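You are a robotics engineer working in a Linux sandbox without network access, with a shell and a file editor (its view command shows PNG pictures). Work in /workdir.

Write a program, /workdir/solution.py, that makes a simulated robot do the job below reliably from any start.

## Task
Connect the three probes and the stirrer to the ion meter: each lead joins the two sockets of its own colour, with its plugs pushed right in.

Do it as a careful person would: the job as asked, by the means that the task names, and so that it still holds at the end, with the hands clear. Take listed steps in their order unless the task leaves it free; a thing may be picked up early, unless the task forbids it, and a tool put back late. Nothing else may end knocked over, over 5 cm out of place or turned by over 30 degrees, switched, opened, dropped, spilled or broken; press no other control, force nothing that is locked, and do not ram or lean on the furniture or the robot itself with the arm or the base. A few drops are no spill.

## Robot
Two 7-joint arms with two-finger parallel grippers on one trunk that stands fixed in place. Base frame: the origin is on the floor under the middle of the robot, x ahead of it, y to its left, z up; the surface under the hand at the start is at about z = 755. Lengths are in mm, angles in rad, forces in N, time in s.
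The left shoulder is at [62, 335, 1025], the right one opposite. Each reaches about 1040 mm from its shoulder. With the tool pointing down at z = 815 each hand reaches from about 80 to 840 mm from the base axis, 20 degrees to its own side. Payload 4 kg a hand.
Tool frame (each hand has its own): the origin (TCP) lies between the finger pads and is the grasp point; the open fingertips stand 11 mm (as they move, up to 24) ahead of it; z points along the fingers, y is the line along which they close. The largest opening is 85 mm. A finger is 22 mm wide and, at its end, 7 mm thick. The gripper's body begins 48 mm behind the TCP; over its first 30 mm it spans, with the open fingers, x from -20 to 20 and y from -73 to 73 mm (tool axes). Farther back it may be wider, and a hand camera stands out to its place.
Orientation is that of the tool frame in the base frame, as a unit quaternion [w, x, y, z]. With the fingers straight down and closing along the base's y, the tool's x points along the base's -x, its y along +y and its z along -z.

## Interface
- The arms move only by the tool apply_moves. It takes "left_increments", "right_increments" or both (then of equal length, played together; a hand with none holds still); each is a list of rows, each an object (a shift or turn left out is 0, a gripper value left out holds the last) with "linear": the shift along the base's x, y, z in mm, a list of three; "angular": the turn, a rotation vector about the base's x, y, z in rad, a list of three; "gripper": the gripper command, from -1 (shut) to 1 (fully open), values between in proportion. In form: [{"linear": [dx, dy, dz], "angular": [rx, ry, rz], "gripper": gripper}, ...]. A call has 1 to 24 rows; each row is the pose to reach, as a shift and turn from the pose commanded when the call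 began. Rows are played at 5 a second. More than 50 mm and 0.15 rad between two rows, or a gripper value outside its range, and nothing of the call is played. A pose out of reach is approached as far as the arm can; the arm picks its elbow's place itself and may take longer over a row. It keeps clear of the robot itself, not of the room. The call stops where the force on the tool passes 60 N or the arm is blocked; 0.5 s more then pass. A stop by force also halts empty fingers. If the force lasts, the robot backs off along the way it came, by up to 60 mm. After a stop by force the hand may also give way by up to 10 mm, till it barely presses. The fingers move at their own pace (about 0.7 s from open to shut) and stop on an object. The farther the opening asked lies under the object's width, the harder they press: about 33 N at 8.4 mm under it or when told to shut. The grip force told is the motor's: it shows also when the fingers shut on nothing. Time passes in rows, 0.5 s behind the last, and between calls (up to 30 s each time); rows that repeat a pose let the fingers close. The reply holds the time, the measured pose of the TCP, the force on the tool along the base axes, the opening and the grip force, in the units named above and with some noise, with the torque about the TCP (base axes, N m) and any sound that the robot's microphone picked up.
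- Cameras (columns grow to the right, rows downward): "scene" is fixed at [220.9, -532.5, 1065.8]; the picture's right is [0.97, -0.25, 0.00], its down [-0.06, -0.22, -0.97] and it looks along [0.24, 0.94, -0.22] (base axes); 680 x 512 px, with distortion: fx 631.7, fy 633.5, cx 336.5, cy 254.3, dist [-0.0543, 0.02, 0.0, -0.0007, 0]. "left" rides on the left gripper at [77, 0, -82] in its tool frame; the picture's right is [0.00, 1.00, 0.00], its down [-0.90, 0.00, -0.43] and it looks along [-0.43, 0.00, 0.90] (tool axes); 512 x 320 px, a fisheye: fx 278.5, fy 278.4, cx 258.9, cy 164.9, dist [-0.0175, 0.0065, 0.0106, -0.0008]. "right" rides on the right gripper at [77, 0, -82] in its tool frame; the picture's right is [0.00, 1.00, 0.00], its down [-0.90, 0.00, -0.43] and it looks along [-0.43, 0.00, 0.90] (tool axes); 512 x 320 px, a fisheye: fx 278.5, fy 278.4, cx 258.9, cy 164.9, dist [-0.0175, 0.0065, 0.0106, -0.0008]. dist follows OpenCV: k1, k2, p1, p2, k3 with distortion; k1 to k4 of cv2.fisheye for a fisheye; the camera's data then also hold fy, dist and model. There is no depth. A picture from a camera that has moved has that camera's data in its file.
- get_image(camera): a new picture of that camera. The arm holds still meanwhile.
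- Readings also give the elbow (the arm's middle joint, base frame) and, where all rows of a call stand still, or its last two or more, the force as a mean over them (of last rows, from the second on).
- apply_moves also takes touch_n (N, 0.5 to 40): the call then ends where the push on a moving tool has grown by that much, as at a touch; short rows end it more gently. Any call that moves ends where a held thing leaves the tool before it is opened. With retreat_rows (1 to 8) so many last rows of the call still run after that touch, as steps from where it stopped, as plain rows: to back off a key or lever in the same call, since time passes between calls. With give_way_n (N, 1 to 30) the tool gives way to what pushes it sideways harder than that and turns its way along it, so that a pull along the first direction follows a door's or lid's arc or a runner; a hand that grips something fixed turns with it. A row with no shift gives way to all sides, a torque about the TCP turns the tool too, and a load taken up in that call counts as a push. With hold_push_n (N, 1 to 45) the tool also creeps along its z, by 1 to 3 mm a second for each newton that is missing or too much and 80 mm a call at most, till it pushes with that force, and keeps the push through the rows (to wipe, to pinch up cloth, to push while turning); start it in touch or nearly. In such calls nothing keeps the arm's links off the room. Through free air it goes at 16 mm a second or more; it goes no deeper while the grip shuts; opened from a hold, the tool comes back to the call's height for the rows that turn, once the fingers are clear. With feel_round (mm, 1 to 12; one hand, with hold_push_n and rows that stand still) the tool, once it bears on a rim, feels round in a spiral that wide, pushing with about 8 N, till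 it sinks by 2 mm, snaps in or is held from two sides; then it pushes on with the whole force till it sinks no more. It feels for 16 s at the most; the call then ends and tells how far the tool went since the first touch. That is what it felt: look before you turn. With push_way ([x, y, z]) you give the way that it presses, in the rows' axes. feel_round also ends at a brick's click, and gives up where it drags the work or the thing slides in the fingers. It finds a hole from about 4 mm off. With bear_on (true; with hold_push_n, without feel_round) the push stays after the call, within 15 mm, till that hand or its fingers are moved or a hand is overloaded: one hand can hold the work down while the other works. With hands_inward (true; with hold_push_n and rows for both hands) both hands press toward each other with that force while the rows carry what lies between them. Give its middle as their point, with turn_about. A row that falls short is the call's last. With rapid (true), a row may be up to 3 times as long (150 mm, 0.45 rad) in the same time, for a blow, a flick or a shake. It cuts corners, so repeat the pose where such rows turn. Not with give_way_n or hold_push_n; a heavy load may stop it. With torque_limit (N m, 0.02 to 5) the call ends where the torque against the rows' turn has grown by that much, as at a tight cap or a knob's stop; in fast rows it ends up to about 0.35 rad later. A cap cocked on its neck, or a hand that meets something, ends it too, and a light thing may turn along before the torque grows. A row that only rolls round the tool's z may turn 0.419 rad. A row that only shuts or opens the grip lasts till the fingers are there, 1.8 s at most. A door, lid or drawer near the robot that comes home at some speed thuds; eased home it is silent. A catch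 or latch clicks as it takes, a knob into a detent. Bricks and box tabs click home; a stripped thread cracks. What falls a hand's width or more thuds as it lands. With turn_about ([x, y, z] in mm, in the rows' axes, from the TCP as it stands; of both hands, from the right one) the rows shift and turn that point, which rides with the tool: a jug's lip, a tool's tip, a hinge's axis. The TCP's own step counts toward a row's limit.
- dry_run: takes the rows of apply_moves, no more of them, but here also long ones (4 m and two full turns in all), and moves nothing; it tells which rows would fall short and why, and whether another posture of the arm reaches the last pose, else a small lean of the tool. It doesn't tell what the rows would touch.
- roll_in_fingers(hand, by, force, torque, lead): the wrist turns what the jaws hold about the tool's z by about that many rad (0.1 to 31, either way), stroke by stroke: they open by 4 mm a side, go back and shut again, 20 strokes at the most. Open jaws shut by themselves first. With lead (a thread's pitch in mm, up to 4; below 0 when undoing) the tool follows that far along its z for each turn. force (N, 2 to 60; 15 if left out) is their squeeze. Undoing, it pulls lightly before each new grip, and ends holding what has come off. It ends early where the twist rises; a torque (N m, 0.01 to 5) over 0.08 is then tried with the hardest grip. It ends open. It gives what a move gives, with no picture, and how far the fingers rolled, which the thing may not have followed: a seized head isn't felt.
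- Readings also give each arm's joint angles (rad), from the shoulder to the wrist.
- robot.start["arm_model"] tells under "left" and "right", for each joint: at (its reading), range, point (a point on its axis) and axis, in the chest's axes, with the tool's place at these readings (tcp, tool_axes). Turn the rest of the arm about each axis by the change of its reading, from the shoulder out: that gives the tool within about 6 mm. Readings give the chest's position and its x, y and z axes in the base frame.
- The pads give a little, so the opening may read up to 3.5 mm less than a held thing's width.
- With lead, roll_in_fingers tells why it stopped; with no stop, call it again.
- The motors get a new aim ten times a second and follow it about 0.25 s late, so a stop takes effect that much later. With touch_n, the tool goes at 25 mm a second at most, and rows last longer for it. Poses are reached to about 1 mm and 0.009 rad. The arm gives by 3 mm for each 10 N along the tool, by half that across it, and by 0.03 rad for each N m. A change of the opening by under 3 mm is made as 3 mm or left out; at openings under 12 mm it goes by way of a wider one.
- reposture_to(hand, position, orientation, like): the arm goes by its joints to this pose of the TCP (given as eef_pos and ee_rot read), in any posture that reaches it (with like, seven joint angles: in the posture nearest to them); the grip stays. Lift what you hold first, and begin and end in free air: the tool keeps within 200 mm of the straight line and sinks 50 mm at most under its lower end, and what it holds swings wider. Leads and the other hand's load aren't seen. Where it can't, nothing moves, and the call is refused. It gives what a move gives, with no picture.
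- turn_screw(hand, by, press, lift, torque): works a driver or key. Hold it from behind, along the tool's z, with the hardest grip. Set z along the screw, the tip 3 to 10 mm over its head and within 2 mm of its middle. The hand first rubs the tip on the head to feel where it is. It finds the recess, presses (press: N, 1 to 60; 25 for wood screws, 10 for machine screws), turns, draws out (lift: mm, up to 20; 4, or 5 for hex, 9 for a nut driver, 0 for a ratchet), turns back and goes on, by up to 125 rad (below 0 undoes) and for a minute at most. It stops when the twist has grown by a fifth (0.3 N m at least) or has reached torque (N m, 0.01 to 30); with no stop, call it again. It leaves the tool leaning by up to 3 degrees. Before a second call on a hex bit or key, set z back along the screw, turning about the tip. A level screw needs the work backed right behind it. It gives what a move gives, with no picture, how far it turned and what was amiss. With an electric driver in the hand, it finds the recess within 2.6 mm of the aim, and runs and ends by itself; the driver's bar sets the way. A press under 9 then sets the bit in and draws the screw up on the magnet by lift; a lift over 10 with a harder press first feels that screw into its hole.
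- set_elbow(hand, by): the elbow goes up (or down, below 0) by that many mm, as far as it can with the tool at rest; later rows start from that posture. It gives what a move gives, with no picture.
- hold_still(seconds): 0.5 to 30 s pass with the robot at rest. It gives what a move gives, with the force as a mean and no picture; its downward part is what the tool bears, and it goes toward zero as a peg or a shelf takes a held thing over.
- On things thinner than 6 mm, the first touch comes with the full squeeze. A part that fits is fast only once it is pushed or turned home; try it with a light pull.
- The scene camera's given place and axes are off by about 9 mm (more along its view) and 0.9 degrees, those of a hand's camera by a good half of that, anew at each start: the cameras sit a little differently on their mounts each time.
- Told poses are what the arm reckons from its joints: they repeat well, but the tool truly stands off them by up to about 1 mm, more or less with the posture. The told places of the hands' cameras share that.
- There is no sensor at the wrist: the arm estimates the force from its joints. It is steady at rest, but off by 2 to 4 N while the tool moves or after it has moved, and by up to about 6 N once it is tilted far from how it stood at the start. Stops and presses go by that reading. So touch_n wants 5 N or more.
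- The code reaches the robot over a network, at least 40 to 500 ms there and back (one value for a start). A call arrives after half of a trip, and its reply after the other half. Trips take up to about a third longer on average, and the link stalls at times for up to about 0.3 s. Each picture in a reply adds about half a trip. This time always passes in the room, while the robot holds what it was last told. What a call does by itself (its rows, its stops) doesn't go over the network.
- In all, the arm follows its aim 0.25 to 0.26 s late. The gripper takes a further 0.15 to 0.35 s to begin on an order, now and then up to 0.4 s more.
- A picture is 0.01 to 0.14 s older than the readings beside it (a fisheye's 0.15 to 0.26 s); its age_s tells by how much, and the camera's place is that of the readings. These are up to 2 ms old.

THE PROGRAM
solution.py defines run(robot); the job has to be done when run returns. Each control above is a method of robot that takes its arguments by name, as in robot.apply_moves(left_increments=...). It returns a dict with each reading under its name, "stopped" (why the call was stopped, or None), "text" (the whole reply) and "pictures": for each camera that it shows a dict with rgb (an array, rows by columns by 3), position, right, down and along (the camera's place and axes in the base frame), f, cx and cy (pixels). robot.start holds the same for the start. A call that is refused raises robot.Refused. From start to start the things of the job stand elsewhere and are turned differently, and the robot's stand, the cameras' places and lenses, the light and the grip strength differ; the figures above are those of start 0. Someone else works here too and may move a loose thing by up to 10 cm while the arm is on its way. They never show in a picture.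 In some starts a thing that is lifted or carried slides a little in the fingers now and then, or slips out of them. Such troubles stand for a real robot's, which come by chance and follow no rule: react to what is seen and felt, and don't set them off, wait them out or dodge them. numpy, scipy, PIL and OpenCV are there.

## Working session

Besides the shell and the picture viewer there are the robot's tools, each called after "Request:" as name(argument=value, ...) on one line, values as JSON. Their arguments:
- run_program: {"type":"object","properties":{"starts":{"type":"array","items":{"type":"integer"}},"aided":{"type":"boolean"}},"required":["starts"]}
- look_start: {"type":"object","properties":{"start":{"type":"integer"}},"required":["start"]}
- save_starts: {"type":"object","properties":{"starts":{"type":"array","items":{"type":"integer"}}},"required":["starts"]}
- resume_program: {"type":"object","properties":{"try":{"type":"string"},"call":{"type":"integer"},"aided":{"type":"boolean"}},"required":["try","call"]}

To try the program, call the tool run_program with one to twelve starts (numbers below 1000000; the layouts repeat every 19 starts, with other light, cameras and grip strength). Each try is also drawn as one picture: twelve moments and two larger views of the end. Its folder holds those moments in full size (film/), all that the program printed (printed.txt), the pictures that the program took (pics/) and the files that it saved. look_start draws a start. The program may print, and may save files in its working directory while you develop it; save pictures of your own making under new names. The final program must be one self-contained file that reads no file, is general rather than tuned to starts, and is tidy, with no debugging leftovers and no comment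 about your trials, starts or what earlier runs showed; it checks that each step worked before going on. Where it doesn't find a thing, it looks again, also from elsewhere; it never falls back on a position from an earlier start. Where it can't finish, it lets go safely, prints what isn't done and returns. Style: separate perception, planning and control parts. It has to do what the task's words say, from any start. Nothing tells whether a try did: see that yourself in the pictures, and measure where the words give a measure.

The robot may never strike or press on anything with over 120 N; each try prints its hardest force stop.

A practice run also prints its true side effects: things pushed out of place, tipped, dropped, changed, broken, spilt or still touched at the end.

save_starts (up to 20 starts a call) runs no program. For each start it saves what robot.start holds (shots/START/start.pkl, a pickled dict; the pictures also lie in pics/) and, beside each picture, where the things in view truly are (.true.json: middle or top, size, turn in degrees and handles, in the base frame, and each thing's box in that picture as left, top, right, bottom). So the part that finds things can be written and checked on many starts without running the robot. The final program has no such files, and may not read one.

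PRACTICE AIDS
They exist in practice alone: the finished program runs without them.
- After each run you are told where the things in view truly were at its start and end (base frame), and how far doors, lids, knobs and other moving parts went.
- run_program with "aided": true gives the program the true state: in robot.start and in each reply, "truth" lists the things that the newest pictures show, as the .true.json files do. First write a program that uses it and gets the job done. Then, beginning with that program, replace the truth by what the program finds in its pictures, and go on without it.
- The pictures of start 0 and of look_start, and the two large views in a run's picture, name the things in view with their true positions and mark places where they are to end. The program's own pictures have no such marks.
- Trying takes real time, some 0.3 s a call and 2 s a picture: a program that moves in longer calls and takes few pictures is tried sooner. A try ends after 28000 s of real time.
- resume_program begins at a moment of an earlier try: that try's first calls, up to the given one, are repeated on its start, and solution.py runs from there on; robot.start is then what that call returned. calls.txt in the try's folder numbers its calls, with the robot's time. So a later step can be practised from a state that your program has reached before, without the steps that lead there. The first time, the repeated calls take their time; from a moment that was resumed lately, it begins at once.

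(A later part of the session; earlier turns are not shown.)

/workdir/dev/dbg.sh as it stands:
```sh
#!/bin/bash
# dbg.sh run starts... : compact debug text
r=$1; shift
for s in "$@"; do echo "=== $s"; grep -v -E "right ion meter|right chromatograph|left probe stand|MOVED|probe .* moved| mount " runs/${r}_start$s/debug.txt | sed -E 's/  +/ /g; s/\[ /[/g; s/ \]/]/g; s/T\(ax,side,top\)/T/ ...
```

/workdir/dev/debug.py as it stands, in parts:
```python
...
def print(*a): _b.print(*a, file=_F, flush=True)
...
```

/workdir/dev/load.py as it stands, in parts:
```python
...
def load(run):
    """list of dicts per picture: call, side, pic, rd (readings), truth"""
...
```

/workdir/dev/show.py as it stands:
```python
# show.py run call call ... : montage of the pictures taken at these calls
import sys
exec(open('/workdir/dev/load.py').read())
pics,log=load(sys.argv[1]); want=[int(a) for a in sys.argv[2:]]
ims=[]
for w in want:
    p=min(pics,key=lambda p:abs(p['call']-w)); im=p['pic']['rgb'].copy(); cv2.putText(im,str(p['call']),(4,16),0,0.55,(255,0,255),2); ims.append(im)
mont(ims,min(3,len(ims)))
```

```bash
cd /workdir && cat > /tmp/a.py <<'E'
import sys,pickle,numpy as np
np.set_printoptions(precision=1,suppress=True,linewidth=200)
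run,side=sys.argv[1],sys.argv[2]
log=pickle.load(open(f'runs/{run}/log.pkl','rb'))
for i in range(int(sys.argv[3]),int(sys.argv[4])):
    n,kw,r=log[i]
    rows=kw.get(side+'_increments')
    ex=[l[:230] for l in r.get('text','').split('\n') if not l.startswith(('left_','right_','chest','time','left joints','right joints','taken','stops so'))]
    print(i,n[:5],round(r.get('time',0),1),np.array(rows[-1]['linear']) if rows else '',{k:np.round(v,2) for k,v in kw.items() if 'incr' not in k and k not in('position','orientation','like','hand','camera')},r.get(side+'_eef_pos'),r.get(side+'_contact_force'),r.get(side+'_opening'),*ex)
E
cp /tmp/a.py dev/calls.py; python dev/calls.py 018_start1 left 99 101; python dev/calls.py 018_start1 left 111 117; python dev/calls.py 018_start1 left 153 156; python dev/calls.py 018_start10 left 104 107;  dev/dbg.sh 018 17 | tail -n +1
```

```text
99 apply 207.1 [  0.5   0.2 -22.5] {'touch_n': np.int64(5)} [683.0, 111.2, 859.3] [-0.3, -0.2, 0.2] 0.0 stopped in row 6 (left hand): the force on the tool changed by as much as was asked; the commanded pose now lies on the row's line, as far along as the tool got
111 apply 225.9  {} [681.9, 111.9, 859.1] [2.1, -1.6, 44.1] 0.0
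112 apply 227.2  {} [681.9, 111.9, 859.1] [1.5, -1.5, 44.6] 0.0
113 apply 229.0  {} [681.9, 111.9, 859.1] [1.5, -1.4, 44.6] 0.0
114 apply 229.9  {} [681.9, 111.9, 859.1] [1.5, -1.4, 44.6] 0.0
115 apply 231.3  {} [681.9, 111.9, 859.1] [1.5, -1.4, 44.6] 0.0
116 apply 232.6 [ 9.7 -5.  34.1] {} [682.8, 111.6, 859.3] [-0.9, 0.0, 2.6] 0.0
153 apply 302.5 [  0.4  -0.7 -22. ] {'touch_n': np.int64(5)} [701.6, 25.6, 857.8] [-0.1, 0.9, -1.6] 0.0 stopped in row 6 (left hand): the force on the tool changed by as much as was asked; the commanded pose now lies on the row's line, as far along as the tool got
104 apply 201.3 [ -0.4  -0.  -23.2] {'touch_n': np.int64(5)} [854.4, 146.2, 860.3] [0.8, -0.6, 2.1] 0.0 stopped in row 6 (left hand): the force on the tool changed by as much as was asked; the commanded pose now lies on the row's line, as far along as the tool got
=== 17
[67] green right [447.9 18.1] -92 cost 10.5 -25.0
[67] red left [386.4 -63.9] -90 cost 4.0 -0.0
[71] pick right green [447.1 16.5] -91 tilt/skew [50. 32.] -2.5 cost 9.7 T [448.0, 18.0, 761.0] -1.0 90
[77] height -1.8 opening 12.2 grip 32.9
[79] held: back 17.1 side -0.6 opening 12.2 T [-1.7 0.3 -0.4] tilt 90
[79] lay down at [423. 19.4 779.2] -32
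[90] green right [436.9 10.1] -46 cost 1.2 -25.0
[90] red left [386.3 -64.2] -93 cost 4.0 -0.0
[94] pick right green [435.6 10.8] -46 T [436.0, 12.0, 761.0] 124.0 90
[100] height -0.3 opening 12.2 grip 33.1
[114] brace [160. 23.1 79.3] F [1.5 -0.3 45.] gap 125
[118] feel 0 0 tip [3.4 -0.6 0.5] F [-4.7 -2.2 0.2] T [1.4 0.5 0.2] tilt 87
[124] push 4.5@8 5.2@10 5.5@14 8.1@15 9.2@17 snap 9.2@20 tip [9.2 -0.8 0.5] F [-20.4 -2.9 -2.3] T [0.6 -0.3 -0.] tilt 86
[139] red left [386.4 -63.8] -89 cost 4.0 -0.0
[142] pick right blue [332.4 -16.] -86 T [333.0, -16.0, 761.0] 3.0 90
[148] height -0.2 opening 12.2 grip 33.4
[164] brace [159.5 69.4 79.] F [-0.7 0.9 44.9] gap 110
[168] feel 0 0 tip [2.9 -0.9 -0.] F [-4.2 -0.4 -1.4] T [1.1 0.4 -0.4] tilt 89
[172] push 4.2@6 5.1@9 8.9@9 snap 9.6@12 tip [9.6 -0.7 -0.2] F [-11.7 -2. -3.8] T [0.4 0.2 0.6] tilt 88
[187] red left [386.5 -64.] -90 cost 4.0 -0.0
[191] pick right yellow [301.5 -114.1] -87 T [302.0, -114.0, 761.0] 3.0 90
[197] height -0.1 opening 12.2 grip 32.7
[212] brace [160.2 -22.6 79.1] F [4.6 -1.2 43.2] gap 116
[216] feel 0 0 tip [3. -0.8 0.4] F [-4.3 -1.6 -1.4] T [1.4 0.4 0.4] tilt 88
[221] push 4.0@7 4.8@9 6.4@11 9.3@12 snap 9.3@16 tip [9.3 -0.9 0.3] F [-15.8 -2.8 -3.3] T [1.1 0.6 0.2] tilt 87
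[235] red left [386.4 -64.2] -92 cost 4.0 -0.0
[238] pick right red [386. -63.] -90 T [387.0, -63.0, 761.0] -2.0 90
[247] height -0.3 opening 12.2 grip 32.3
[263] brace [160. -68.5 79.2] F [-0.3 -1.7 43.5] gap 137
[268] feel 0 0 tip [3.2 -0.8 -0.1] F [-4.9 -3. -1.7] T [1.1 0.7 -0.] tilt 89
[272] push 4.5@8 5.6@10 8.7@11 snap 9.7@11 tip [9.7 -0.9 -0.3] F [-11.2 -2.4 -2.8] T [0.5 -0.1 -0.] tilt 89
[291] red left [403. 421.8] 82 cost 4.0 +0.0
[291] yellow left [261. 372.2] 65 cost 14.8 +8.0
[291] blue left [313.4 482.1] 72 cost 2.1 +24.0
[299] pick right red [400.9 421.3] 82 T [401.0, 422.0, 761.0] -8.0 90
[308] height -0.3 opening 12.2 grip 32.4
[314] sight moved [-2.1 -1.3] -0.2
[325] brace [104.5 0.2 130.1] F [3.8 -0.9 45.7] gap 118
[330] feel 0 0 tip [3.3 -1.1 0.5] F [-5.8 -1.3 -1.7] T [0.9 -0.2 -1.2] tilt 89
[336] push 4.5@9 5.1@12 5.5@15 5.9@18 9.2@19 snap 10.2@20 tip [10.2 -1.5 0.5] F [-20.3 -1.9 -3.9] T [0.1 0.3 -0.5] tilt 87
[358] yellow left [260.7 372.6] 64 cost 16.6 +0.0
[358] blue left [313. 481.8] 73 cost 2.1 +16.0
[365] pick left green [462.4 467.2] 54 T [461.0, 467.0, 761.0] 143.0 90
[373] height 0.1 opening 12.2 grip 32.7
[375] held: back 22.6 side 0.5 opening 12.2 T [1.5 -0.4 0.3] tilt 90
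# 377 reposture_to REFUSED it found no way there; nothing moved
[384] feel 0 0 tip [2.4 -0.3 -0.2] F [-6. 2. 1.2] T [1.6 -1.1 -0.3] tilt 2
[388] push 3.3@8 4.1@10 7.0@9 snap 7.9@10 tip [7.9 -0.1 -0.1] F [-10.5 1.3 -0.9] T [2.1 -1.6 0.4] tilt 1
the yellow probe is not where it was
[426] yellow left [260.6 372.1] 63 cost 16.6 +0.0
[426] blue left [313.1 481.7] 74 cost 2.1 +8.0
[434] pick left blue [312.2 481.7] 74 tilt/skew [25. 20.] 0.0 cost 2.1 T [311.0, 481.0, 761.0] -17.0 90
[441] height -1.0 opening 12.2 grip 32.8
# 445 reposture_to REFUSED it found no way there; nothing moved
[455] feel 0 0 tip [1.8 -0.5 0.1] F [-7.7 -1.2 1.9] T [2.2 -1.2 0.] tilt 2
[461] push 3.0@11 3.3@13 3.7@16 5.7@16 7.8@17 snap 7.8@20 tip [7.8 -0.5 0.1] F [-20.5 -1. 0.5] T [2.2 -1.1 -0.4] tilt 1
[483] yellow left [261.2 372.6] 63 cost 4.6 +0.0
[491] pick right yellow [259.8 372.1] 62 T [260.0, 373.0, 761.0] -30.0 90
[500] height -0.4 opening 12.2 grip 32.7
[502] lay down at [299. 343.9 781.7] 93
[530] yellow left [300.5 357.2] 65 cost 2.1 +0.0
[535] pick left yellow [300.9 357.9] 64 tilt/skew [25. 20.] -2.5 cost 2.3 T [299.0, 358.0, 761.0] -26.0 90
[541] height -1.2 opening 12.2 grip 32.6
[554] feel 0 0 tip [1.5 -0.7 0.7] F [-6.9 -0.6 1.4] T [1.5 -0.4 -0.1] tilt 0
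[557] feel 0 2.5 tip [1.3 -0.3 2.5] F [-7.7 0.6 0.3] T [1.7 -1.3 -0.9] tilt 3
[560] feel 0 -2.5 tip [1.2 -0.5 -1.7] F [-9.4 -0.1 1.] T [1.8 -0.3 0.2] tilt 6
[566] feel 2.5 0 tip [-1.6 3.1 0.3] F [-12.8 0.5 0.5] T [1.6 -0.4 0.2] tilt 5
[570] feel -2.5 0 tip [1.3 -1.2 -0.7] F [-8.2 1.2 -0.3] T [1.7 -0. 0.] tilt 4
[576] feel 0 5 tip [-1.5 -0.3 5.5] F [-12.9 -0.3 2.8] T [1.5 -0.3 0.1] tilt 3
[582] feel 0 -5 tip [-1.2 0.2 -4.6] F [-12.3 -1.4 0.2] T [1.2 -0.2 -0.1] tilt 3
[583] push tip [-3.6 0. -4.6] F [0. -0.5 0.5] T [1.6 -0.6 1.] tilt 4
[584] lay down at [307.7 344.3 781.7] 95
# 586 reposture_to REFUSED it found no way there; nothing moved
# 588 reposture_to REFUSED it found no way there; nothing moved
# 589 reposture_to REFUSED it found no way there; nothing moved
the yellow plug does not go into the probe stand
[605] yellow left [305.1 362.4] 88 cost 6.0 +0.0
[609] pick left yellow [306.4 365.1] 93 T [305.0, 363.0, 766.0] 88.0 67
[616] height 0.1 opening 12.2 grip 32.6
# 621 reposture_to REFUSED it found no way there; nothing moved
# 623 reposture_to REFUSED it found no way there; nothing moved
[631] feel 0 0 tip [0.9 -0.4 0.3] F [-9.5 0.5 1.3] T [1.1 -1.1 4.4] tilt 23
[635] feel 0 2.5 tip [3.1 -0.6 3.7] F [-8.4 -0.8 2.9] T [0.9 -0.7 4.7] tilt 22
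[648] push 3.1@12 3.1@16 3.2@19 3.4@23 3.5@27 3.7@30 3.8@34 3.8@35 3.8@39 4.1@43 6.0@45 7.8@43 22.2@22 tip [22.2 -0.9 9.] F [-22.1 0.4 4.6] T [-6.5 -1. 11.2] tilt 75
[651] lay down at [304.2 337.9 781.7] 88
# 653 reposture_to REFUSED it found no way there; nothing moved
the yellow plug does not go into the probe stand
[669] DONE {'blue', 'red', 'yellow', 'green'} {'green', 'blue', 'red'} ['heard: snap', 'heard: snap', 'heard: snap', 'heard: snap', 'heard: snap', 'heard: snap', 'heard: snap']Traceback (most recent call last):
  File "/workdir/dev/calls.py", line 9, in <module>
    print(i,n[:5],round(r.get('time',0),1),np.array(rows[-1]['linear']) if rows else '',{k:np.round(v,2) for k,v in kw.items() if 'incr' not in k and k not in('position','orientation','like','hand','camera')},r.get(side+'_eef_pos'),r.get(side+'_contact_force'),r.get(side+'_opening'),*ex)
                                                                                           ~~~~~~~~^^^^^
    return _wrapfunc(a, 'round', decimals=decimals, out=out)
    return _wrapit(obj, method, *args, **kwds)
    result = getattr(arr, method)(*args, **kwds)
numpy._core._exceptions._UFuncOutputCastingError: Cannot cast ufunc 'multiply' output from dtype('float64') to dtype('bool') with casting rule 'same_kind'
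Traceback (most recent call last):
  File "/workdir/dev/calls.py", line 9, in <module>
    print(i,n[:5],round(r.get('time',0),1),np.array(rows[-1]['linear']) if rows else '',{k:np.round(v,2) for k,v in kw.items() if 'incr' not in k and k not in('position','orientation','like','hand','camera')},r.get(side+'_eef_pos'),r.get(side+'_contact_force'),r.get(side+'_opening'),*ex)
                                                                                           ~~~~~~~~^^^^^
numpy._core._exceptions._UFuncOutputCastingError: Cannot cast ufunc 'multiply' output from dtype('float64') to dtype('bool') with casting rule 'same_kind'
Traceback (most recent call last):
  File "/workdir/dev/calls.py", line 9, in <module>
    print(i,n[:5],round(r.get('time',0),1),np.array(rows[-1]['linear']) if rows else '',{k:np.round(v,2) for k,v in kw.items() if 'incr' not in k and k not in('position','orientation','like','hand','camera')},r.get(side+'_eef_pos'),r.get(side+'_contact_force'),r.get(side+'_opening'),*ex)
                                                                                           ~~~~~~~~^^^^^
numpy._core._exceptions._UFuncOutputCastingError: Cannot cast ufunc 'multiply' output from dtype('float64') to dtype('bool') with casting rule 'same_kind'
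```

```bash
cd /workdir && sed -i 's/{k:np.round(v,2) for k,v/{k:(np.round(v,2).tolist() if isinstance(v,(list,float)) else v) for k,v/' dev/calls.py; python dev/calls.py 018_start1 left 100 102;  python dev/calls.py 018_start1 left 154 156; python dev/calls.py 018_start10 left 105 107; W=200 dev/dbg.sh 018 0 | tail -n 42;  W=200 dev/dbg.sh 018 14 | grep -v -E "brace|height|feel"
```

```text
100 apply 210.5 [0. 0. 0.] {'hold_push_n': 43.15, 'push_way': [-0.24, 0.15, -0.96], 'bear_on': True} [681.9, 111.9, 859.1] [1.5, -1.6, 44.7] 0.0
101 apply 212.1  {} [681.9, 111.9, 859.1] [1.5, -1.6, 44.7] 0.0
154 apply 306.5 [0. 0. 0.] {'hold_push_n': 43.24, 'push_way': [-0.22, 0.17, -0.96], 'bear_on': True} [701.8, 29.3, 857.1] [-1.2, -0.9, 1.0] 0.0 stopped in row 14 (left hand): the arm was blocked (hand on something outside); the commanded pose is now the measured one
155 apply 307.3  {} [701.7, 29.2, 857.1] [-1.0, -0.8, 1.2] 0.0
105 apply 205.3 [0. 0. 0.] {'hold_push_n': 43.11, 'push_way': [-0.28, 0.07, -0.96], 'bear_on': True} [852.9, 146.5, 859.9] [0.0, 0.7, 1.9] 0.0 stopped in row 14 (left hand): the arm was blocked; the commanded pose is now the measured one
106 apply 206.2  {} [853.3, 146.4, 859.9] [-0.9, 0.5, 2.7] 0.0
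[320] height 0.0 opening 12.0 grip 32.7
[322] held: back 16.9 side -0.3 opening 12.0 T [-1.9 0.2 -0.4] tilt 90
[322] lay down at [467.1 -35.4 779.2] -93
[332] red right [465.8 -49.4] -93 cost 1.2 -0.0
[332] red left [465.8 -49.4] -93 cost 4.0 -0.0
[335] pick right red [465.9 -48.7] -93 T [466.0, -48.0, 761.0] -4.0 90
[341] height 0.1 opening 12.0 grip 32.7
[347] sight moved [-1. -3.8] 1.2
[357] brace [161.2 -68.4 78.9] F [-1.4 -0.9 -0.6] gap 92
[363] feel 0 0 tip [3.5 0.3 -0.] F [-7. -1.4 -1.8] T [1.2 -0.3 0.] tilt 90
[368] push 3.8@8 4.8@12 5.6@15 11.2@9 snap 13.1@12 tip [13.1 3.1 -0.2] F [-11.8 -2.1 -1.9] T [1.4 -0.1 -0.1] tilt 89
[373] unbrace F [-0.5 0.4 2.]
[387] red right [536.9 438.2] 83 cost 5.3 +0.0
[387] red left [536.9 438.2] 83 cost 9.3 +0.0
[396] pick right red [537.3 439.4] 83 tilt/skew [50. -20.] 2.5 cost 5.4 T [537.0, 438.0, 761.0] -7.0 90
[402] height -0.9 opening 12.0 grip 32.8
[404] lay down at [490.7 349.3 779.2] 83
[423] red right [503.9 389.3] 54 cost 1.2 +0.0
[423] red left [503.9 389.3] 54 cost 4.0 +0.0
[431] pick right red [504.2 389.] 53 T [505.0, 389.0, 762.0] 135.0 88
[438] height 0.3 opening 12.8 grip 32.8
[453] brace [105.5 1.1 129.9] F [2.5 -0.2 44.8] gap 119
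[457] feel 0 0 tip [3. -0.7 1.1] F [-8.1 -2.3 -0.2] T [1.2 0.2 0.6] tilt 85
[470] push 3.6@11 3.9@15 4.1@18 4.3@20 4.6@24 5.1@2 5.0@6 5.1@9 5.0@14 5.1@18 5.1@22 5.4@34 31.0@3 tip [30.9 12.1 14.5] F [-3. -0.3 1.8] T [-8.3 -0.6 -5.5] tilt 75
[477] lay down at [497.7 365.5 781.7] 54
the red plug does not go into the probe stand
[494] red right [504.5 383.9] 35 cost 7.2 +0.0
[494] red left [504.5 383.9] 35 cost 4.0 +0.0
[498] pick left red [503.8 384.3] 35 T [504.0, 384.0, 762.0] 119.0 88
[507] height 0.1 opening 12.8 grip 32.6
[509] lay down at [494.3 348.5 781.7] 35
[520] red right [510.3 368.7] 25 cost 7.2 +0.0
[520] red left [510.3 368.7] 25 cost 10.0 +0.0
[528] pick right red [510.7 369.] 26 T [510.0, 369.0, 762.0] 110.0 88
[536] height 0.1 opening 13.2 grip 32.5
[541] sight moved [2.4 -5.6] -1.1
[551] brace [104.4 -0.1 129.9] F [0.5 -0.5 44.5] gap 116
[557] feel 0 0 tip [3.1 -0.5 0.5] F [-5.8 -0.2 -0.4] T [1. 0.2 0.3] tilt 87
[564] push 3.8@9 4.0@12 4.6@15 4.9@19 4.8@23 4.8@26 19.9@3 tip [19.9 5.5 9.] F [-2.6 1.5 2.4] T [-8.9 -0.2 -1.7] tilt 76
[571] lay down at [500.7 333.9 781.7] 25
the red plug does not go into the probe stand
[582] DONE {'blue', 'red', 'yellow', 'green'} set() ['heard: snap', 'heard: snap', 'heard: snap', 'heard: snap']
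=== 14
[70] blue right [539. -166.6] -77 cost 5.2 -0.5
[70] green right [536.8 -87.] -91 cost 18.6 -19.4
[70] red right [497.3 -88.6] -86 cost 3.2 -4.5
[70] red left [497.3 -88.6] -86 cost 7.2 -4.5
[73] pick right red [496.9 -89.] -83 tilt/skew [25. 0.] -2.5 cost 2.2 T [498.0, -89.0, 761.0] 7.0 90
[108] push 3.2@11 3.8@12 6.3@14 9.7@13 12.3@14 15.9@14 tip [15.9 5.3 1.8] F [-13.6 -1.2 -2.1] T [0.3 -0.1 -1.2] tilt 86
[115] lay down at [482.1 -76.7 781.7] -86
the red plug does not go into the ion meter
[128] blue right [538.8 -166.9] -76 cost 5.2 -0.4
[128] green right [536.6 -87.9] -93 cost 19.6 -19.2
[128] red right [482.3 -88.1] -85 cost 6.0 -2.8
[128] red left [482.3 -88.1] -85 cost 4.0 -2.8
[131] pick right yellow [437.2 -155.3] -88 T [438.0, -155.0, 761.0] 2.0 90
[146] sight moved [5.9 -5.9] 2.8
[168] push 4.0@9 5.0@12 5.5@14 6.9@15 10.6@14 snap 14.5@13 tip [14.5 3.4 1.3] F [-13.5 0.6 -3.] T [0. -0.6 -1.9] tilt 90
[181] blue right [538.5 -166.8] -76 cost 4.5 -1.8
[181] green right [536.4 -88.1] -94 cost 7.7 -19.8
[181] red right [482.1 -88.2] -87 cost 6.0 -0.0
[181] red left [482.1 -88.2] -87 cost 4.0 -0.0
[185] pick right green [536.3 -87.] -93 tilt/skew [25. 20.] -2.5 cost 15.3 T [537.0, -88.0, 761.0] -2.0 90
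[193] held: back 27.6 side 0.6 opening 12.2 T [0.2 -1.1 0.7] tilt 89
[197] sight moved [-0.6 -2.8] 1.0
[218] push 4.2@7 4.4@10 4.7@14 7.6@13 11.4@11 11.4@14 15.3@13 tip [15.3 2.5 1.8] F [-13.1 -3.5 -2.5] T [-0.1 -0.3 0.7] tilt 82
[226] lay down at [492.9 -118.8 781.7] -94
the green plug does not go into the ion meter
[237] green right [480.9 -126.8] -55 cost 6.0 -5.2
[237] red right [482.4 -88.] -86 cost 6.0 -0.0
[237] red left [482.4 -88.] -86 cost 4.0 -0.0
[247] pick left green [478.7 -128.1] -56 T [481.0, -126.0, 761.0] 34.0 90
[258] lay down at [474.4 -119.1 781.7] -55
[273] green right [482.2 -126.9] -53 cost 6.0 -5.3
[273] red right [480.5 -87.] -90 cost 6.0 -0.0
[273] red left [480.5 -87.] -90 cost 4.0 -0.0
[277] pick right green [481.1 -126.2] -52 T [482.0, -126.0, 761.0] 37.0 90
[289] sight moved [9.7 -2.3] -0.0
[300] aim True moved [-1.2 -0.9 0.]
[307] push 4.2@8 5.1@11 5.9@13 9.9@11 snap 10.1@14 tip [10.1 0.3 0.1] F [-13.6 -4.4 -3.5] T [0.5 -0.9 -0.6] tilt 89
[320] red right [477.5 -88.5] -90 cost 6.0 -0.0
[320] red left [477.5 -88.5] -90 cost 4.0 -0.0
[329] pick left red [476.2 -91.3] -88 T [478.0, -89.0, 761.0] 1.0 90
[337] held: back 22.6 side -0.9 opening 12.2 T [0.4 -1.1 0.1] tilt 90
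[337] lay down at [476.6 -79. 781.7] -90
[352] red right [477. -88.8] -87 cost 6.0 -0.0
[352] red left [477. -88.8] -87 cost 10.0 -0.0
[355] pick right red [477. -88.2] -85 T [478.0, -89.0, 761.0] 4.0 90
[396] push 3.6@10 4.6@12 5.3@15 9.1@14 13.7@10 17.7@7 tip [17.7 5.5 4.7] F [-7.3 2.8 -4.2] T [-0.3 -0.2 -0.6] tilt 85
[406] lay down at [476.6 -76.2 781.7] -87
the red plug does not go into the ion meter
[421] DONE {'green', 'yellow'} set() ['heard: snap', 'heard: snap']
```

```bash
cd /workdir; python - <<'E'
import pickle,numpy as np
from scipy.spatial.transform import Rotation
np.set_printoptions(precision=2,suppress=True,linewidth=200)
for run,a,b in (('018_start0',555,565),('018_start17',328,337)):
    log=pickle.load(open(f'runs/{run}/log.pkl','rb'))
    r0=log[a+1][2]
    for i in range(a+1,b):
        r=log[i][2]; w,x,y,z=r['right_ee_rot']; R=Rotation.from_quat([x,y,z,w]).as_matrix()
        c,s=np.cos(np.radians(25)),np.sin(np.radians(25)); B=np.array([R@[c,0,s],R[:,1],R@[s,0,-c]])
        t=[t for t in r.get('truth',[]) if t['name']=='red lead plug']
        print(i,B@(np.array(r['right_eef_pos'])-r0['right_eef_pos']),B@(np.array(r['right_contact_force'])-r0['right_contact_force']),B@(np.array(r['right_wrist_torque'])-r0['right_wrist_torque']),np.degrees(np.arcsin(B[0,2])).round(1),r['right_opening'],[(q['centre'],q['yaw'],q['tilt']) for q in t if q['centre'][1]>250], np.array(r['left_contact_force']))
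E
python dev/show.py 018_start17 358 398 401 404 420 426
```

```text
556 [0. 0. 0.] [0. 0. 0.] [0. 0. 0.] 0.4 12.8 [([587.0, 329.0, 790.0], -58.0, 88)] [-0.3  0.2 45.1]
557 [ 6.52 -0.36  0.78] [-5.81 -0.16 -0.48] [0.04 0.1  0.14] -0.5 12.8 [([593.0, 331.0, 790.0], -52.0, 87)] [ 0.   0.3 45. ]
558 [ 7.28 -0.2   1.  ] [-8.58 -0.45 -1.02] [-0.03  0.06  0.11] -0.6 12.8 [([594.0, 331.0, 790.0], -50.0, 87)] [ 0.   0.3 44.7]
559 [ 7.66 -0.2   1.3 ] [-11.81  -0.09  -0.86] [0.04 0.02 0.17] -1.1 12.8 [([594.0, 331.0, 790.0], -48.0, 86)] [ 0.1  0.4 44.8]
560 [ 8.34 -0.26  1.66] [-14.93  -0.44  -1.75] [ 0.02 -0.04  0.14] -1.3 12.8 [([594.0, 331.0, 791.0], -46.0, 86)] [ 0.2  0.3 44.8]
561 [ 8.8  -0.17  1.9 ] [-18.68  -1.45  -2.87] [-0.01 -0.13  0.17] -1.7 12.8 [([595.0, 331.0, 791.0], -44.0, 86)] [ 0.4  0.2 44.6]
562 [ 8.74 -0.04  2.12] [-22.54  -1.23  -3.21] [ 0.06 -0.12  0.21] -1.9 12.8 [([595.0, 331.0, 791.0], -42.0, 85)] [ 0.6  0.3 44.4]
563 [ 8.91 -0.04  2.3 ] [-25.78  -1.37  -3.67] [ 0.06 -0.16  0.21] -2.2 12.8 [([595.0, 331.0, 791.0], -41.0, 85)] [ 0.7  0.3 44.3]
564 [23.81  5.84 13.09] [-2.8   1.44  2.15] [ 0.18  0.07 -0.05] -3.6 12.0 [([602.0, 324.0, 795.0], -42.0, 76)] [ 3.2  1.4 42.4]
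329 [0. 0. 0.] [0. 0. 0.] [0. 0. 0.] -0.1 12.2 [([482.0, 305.0, 788.0], -92.0, 90)] [ 2.2 -0.6 45.2]
330 [ 6.61 -0.26  0.89] [-5.76 -1.35 -1.76] [-0.08 -0.11  0.1 ] -0.0 12.2 [([489.0, 305.0, 789.0], -88.0, 89)] [ 2.4 -0.7 45.1]
331 [ 7.91 -0.07  1.14] [-9.14 -1.08 -0.41] [-0.06 -0.12  0.1 ] -0.3 12.2 [([490.0, 304.0, 789.0], -88.0, 89)] [ 2.5 -0.7 44.8]
332 [ 8.61 -0.04  1.55] [-12.26  -2.25  -1.36] [-0.14 -0.24  0.04] -0.5 12.2 [([491.0, 304.0, 790.0], -87.0, 89)] [ 2.6 -0.6 44.7]
333 [9.1  0.11 1.78] [-14.64  -2.12  -2.27] [-0.11 -0.32  0.09] -0.7 12.2 [([491.0, 304.0, 790.0], -87.0, 88)] [ 2.7 -0.6 44.7]
334 [9.59 0.37 1.76] [-18.03  -2.69  -3.54] [-0.09 -0.4   0.1 ] -1.0 12.2 [([491.0, 304.0, 790.0], -86.0, 88)] [ 2.9 -0.7 44.7]
335 [12.88 -0.21  2.31] [-18.53  -3.04  -3.51] [-0.16 -0.47  0.  ] -1.0 12.2 [([494.0, 304.0, 790.0], -84.0, 87)] [ 2.9 -0.7 44.5]
336 [13.97 -0.35  2.2 ] [-20.19  -2.14  -4.6 ] [-0.18 -0.53 -0.02] -1.2 12.2 [([495.0, 304.0, 790.0], -84.0, 87)] [ 2.9 -0.7 44.5]
```

View /workdir/v/m.png

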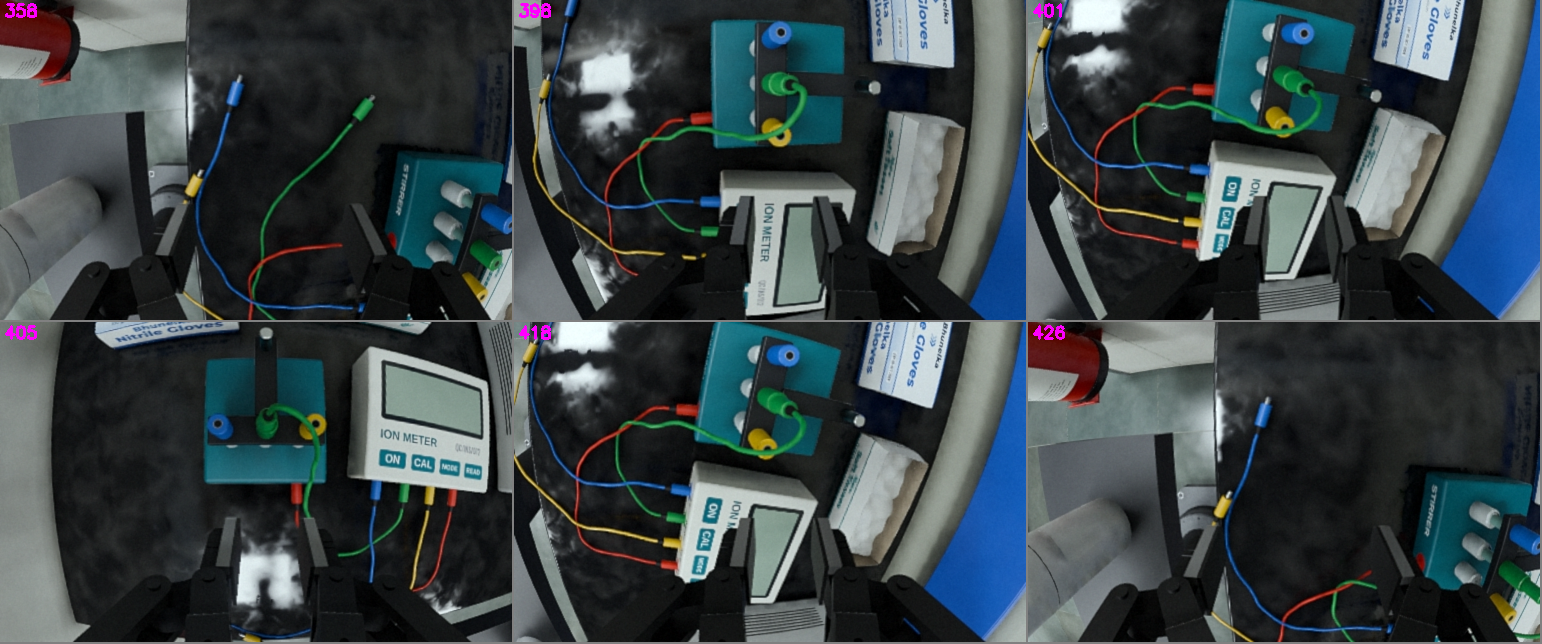

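```bash
cd /workdir && wc -l src/*.py solution.py
```

```text
    55 src/0_head.py
   398 src/1_perception.py
   430 src/2_planning.py
   189 src/3_control.py
   364 src/4_task.py
  1487 solution.py
  2923 total
```

```bash
cd /workdir && cat src/0_head.py src/3_control.py
```

```text
"""Connects three probes and a stirrer to an ion meter with four coloured leads.

Lengths are in mm, forces in N and angles in rad, all in the robot's base frame.
"""
from collections import Counter
from contextlib import contextmanager
from itertools import islice

import cv2
import numpy as np
from scipy.optimize import least_squares
from scipy.spatial.transform import Rotation

rad = np.radians
UP = np.array([0.0, 0.0, 1.0])
BENCH_Z = 755.0
COLOURS = ("blue", "green", "yellow", "red")

# A plug, from its tip: steel pin, coloured barrel, black sleeve, cord.
PIN_LENGTH = 9.0
BARREL_LENGTH = 26.5
BARREL_RADIUS = 7.0
SLEEVE_LENGTH = 10.0
PLUG_REST_Z = BENCH_Z + 6.0
CORD_LENGTH = 450.0

# The hand camera's place in the tool frame.
CAMERA_AT = np.array([77.0, 0.0, -82.0])


def unit(v):
    v = np.asarray(v, float)
    return v / (np.linalg.norm(v) + 1e-12)


def heading(angle):
    return np.array([np.cos(angle), np.sin(angle), 0.0])


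def bearing(v):
    return float(np.arctan2(v[1], v[0]))


def turn(vector):
    return cv2.Rodrigues(np.asarray(vector, float))[0]


def turn_between(start, end):
    return Rotation.from_matrix(end @ start.T).as_rotvec()


def ramp(value, low, high):
    return np.clip((value - low) / (high - low), 0.0, 1.0)


# ======================================================================
# Control
# ======================================================================

HARDEST_PUSH = 45.0
LONGEST_LEAD = 28.0  # an arm whose aim lies much farther ahead of its tool stops as blocked


class Setback(Exception):
    """A step did not work; the job looks again and goes on."""


class Link:
    """The robot, with its latest readings and the sounds that it has heard."""

    def __init__(self, robot):
        self.robot, self.readings, self.sounds = robot, dict(robot.start), []

    def call(self, control, **arguments):
        """Gives the control's reply, or None if it is refused."""
        try:
            reply = getattr(self.robot, control)(**arguments)
        except self.robot.Refused:
            return None
        self.readings.update(reply)
        self.sounds += [line for line in reply["text"].splitlines() if "heard" in line]
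        return reply

    def count(self, sound):
        return sum(line.count(sound) for line in self.sounds)


class Arm:
    """One arm with its gripper and its camera."""

    def __init__(self, link, side, room):
        self.link, self.side, self.room = link, side, room
        self.kinematics = Kinematics(link.robot.start, side)
        self.mount = np.zeros(6)
        self.calibrated = False
        self.other = None
        first = View(link.robot.start["pictures"][side], self.mount)
        self.tool_in_camera = first.told_axes @ (self.place - first.told_place), first.told_axes @ self.axes

    def reading(self, name):
        return self.link.readings[f"{self.side}_{name}"]

    @property
    def place(self):
        return np.array(self.reading("eef_pos"), float)

    @property
    def axes(self):
        w, x, y, z = self.reading("ee_rot")
        return Rotation.from_quat([x, y, z, w]).as_matrix()

    @property
    def pose(self):
        return self.place, self.axes

    @property
    def posture(self):
        return np.array(self.reading("joint angles"), float)

    @property
    def body(self):
        return self.kinematics.body(self.posture)

    @property
    def force(self):
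        return np.array(self.reading("contact_force"), float)

    def play(self, poses, opening=None, **options):
        """Runs through up to 24 poses, counted from where the tool is. Tells why it stopped, if it did."""
        place, axes = self.pose
        rows = [{"linear": (p - place).tolist(), "angular": turn_between(axes, a).tolist()} for p, a in poses]
        if opening is not None:
            rows[0]["gripper"] = float(np.clip(opening / 42.5 - 1, -1, 1))
        reply = self.link.call("apply_moves", **{f"{self.side}_increments": rows}, **options)
        if reply is None:
            raise Setback(f"a move of the {self.side} hand was refused")
        return reply["stopped"]

    def go(self, pose, opening=None, step=20.0, rest=1, **options):
        """A short move in a straight line."""
        path = straight_path(self.pose, pose, step)
        stopped = self.play(path + path[-1:] * rest, opening, **options)
        if stopped:
            raise Setback(f"the {self.side} hand was stopped: {stopped}")

    def settle(self, pose):
        """Goes to a pose near other things, stopping at a touch, and takes out what error is left."""
        for _ in range(4):
            self.go(pose, touch_n=14)
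            if np.linalg.norm(self.place - pose[0]) < 0.6:
                return
        if np.linalg.norm(self.place - pose[0]) > 2.0:
            raise Setback(f"the {self.side} hand falls short of its aim")

    def touch_down(self, pose):
        """Lowers the hand onto the bench at a pose. Gives how far above the pose it came to rest."""
        self.settle(shifted(pose, UP * 16))
        self.play(straight_path(self.pose, shifted(pose, -UP * 7), 4.0), touch_n=5)
        return self.place[2] - pose[0][2]

    def lean(self, force):
        """Makes a blocked tool push by that much more."""
        shift = self.kinematics.give(self.posture, force)
        self.play([shifted(self.pose, shift * share) for share in (0.5, 1, 1)])

    def press(self, way, force, **options):
        """Has the arm itself build up a push along a way."""
        creep = unit(self.kinematics.give(self.posture, way))
        self.play([self.pose] * 14, hold_push_n=float(force * (creep @ way)), push_way=creep.tolist(), **options)

    def push(self, way, more, idle):
        """Pushes harder along a way, and yields to what has built up across it."""
        load = self.force - idle
        wanted, across = more - load @ way, load - way * (load @ way)
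        if np.linalg.norm(self.kinematics.give(self.posture, way * wanted)) > LONGEST_LEAD:
            self.press(way, min(wanted + more, HARDEST_PUSH))
        else:
            self.lean(way * more + unit(across) * 0.7 * max(np.linalg.norm(across) - 2, 0))

    def relax(self, idle):
        """Takes the load off the tool, until it feels the force that it felt in free air."""
        for _ in range(5):
            if np.linalg.norm(self.force - idle) > 4.0:
                self.lean(0.9 * (self.force - idle))

    def grip(self, opening):
        """Sets the fingers and gives the opening that they come to."""
        self.play([self.pose] * 3, opening)
        for _ in range(3):
            before = self.reading("opening")
            self.play([self.pose])
            if abs(self.reading("opening") - before) < 0.4:
                break
        return self.reading("opening")

    def finds_way(self, pose, onward=(), anchor=None):
        """A long move by the joints, to the posture that suits the poses that are to follow. Tells if it got there."""
        for _ in range(3):
            start = self.posture
            goal = self.kinematics.choose(start, [pose, *onward], self.room, self.other.body)
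            if goal is None:
                break
            for way in safe_ways(self.kinematics, self.room, start, goal, self.other.body, anchor):
                if all(self.hop(self.kinematics.forward(like)[0], like) for like in way[:-1]) and self.hop(pose, goal):
                    return True
                if self.kinematics.travel(start, self.posture) > 0.05:
                    break
            else:
                break
        return False

    def travel(self, pose, **way):
        if not self.finds_way(pose, **way):
            raise Setback(f"the {self.side} arm finds no way to {np.round(pose[0])}")

    def hop(self, pose, like):
        x, y, z, w = Rotation.from_matrix(pose[1]).as_quat().tolist()
        reply = self.link.call("reposture_to", hand=self.side, position=pose[0].tolist(), orientation=[w, x, y, z],
                               like=like.tolist())
        if reply is not None and reply["stopped"]:
            raise Setback(f"the {self.side} arm was stopped: {reply['stopped']}")
        return np.linalg.norm(self.place - pose[0]) < 5 and np.linalg.norm(turn_between(self.axes, pose[1])) < 0.05

    def look(self):
        """Takes a picture, and notes any instrument in it that has been moved."""
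        view = View(self.link.call("get_image", camera=self.side)["pictures"][self.side], self.mount)
        for instrument in (self.room.meter, self.room.stand):
            if instrument.pose is not None:
                was = instrument.pose
                follow_instrument(instrument, view)
                if instrument.pose is not was: D('MOVED', instrument.name, was[:2], instrument.pose[:2], round(np.degrees(instrument.pose[2] - was[2])))
        return view

    def look_from(self, pose, opening=None, **way):
        self.travel(pose, **way)
        self.play([self.pose] * (1 if opening is None else 4), opening)
        return self.look()

    def pose_in(self, view):
        """Where the tool was when a picture was taken."""
        place, axes = self.tool_in_camera
        return view.told_place + view.told_axes.T @ place, view.told_axes.T @ axes
```

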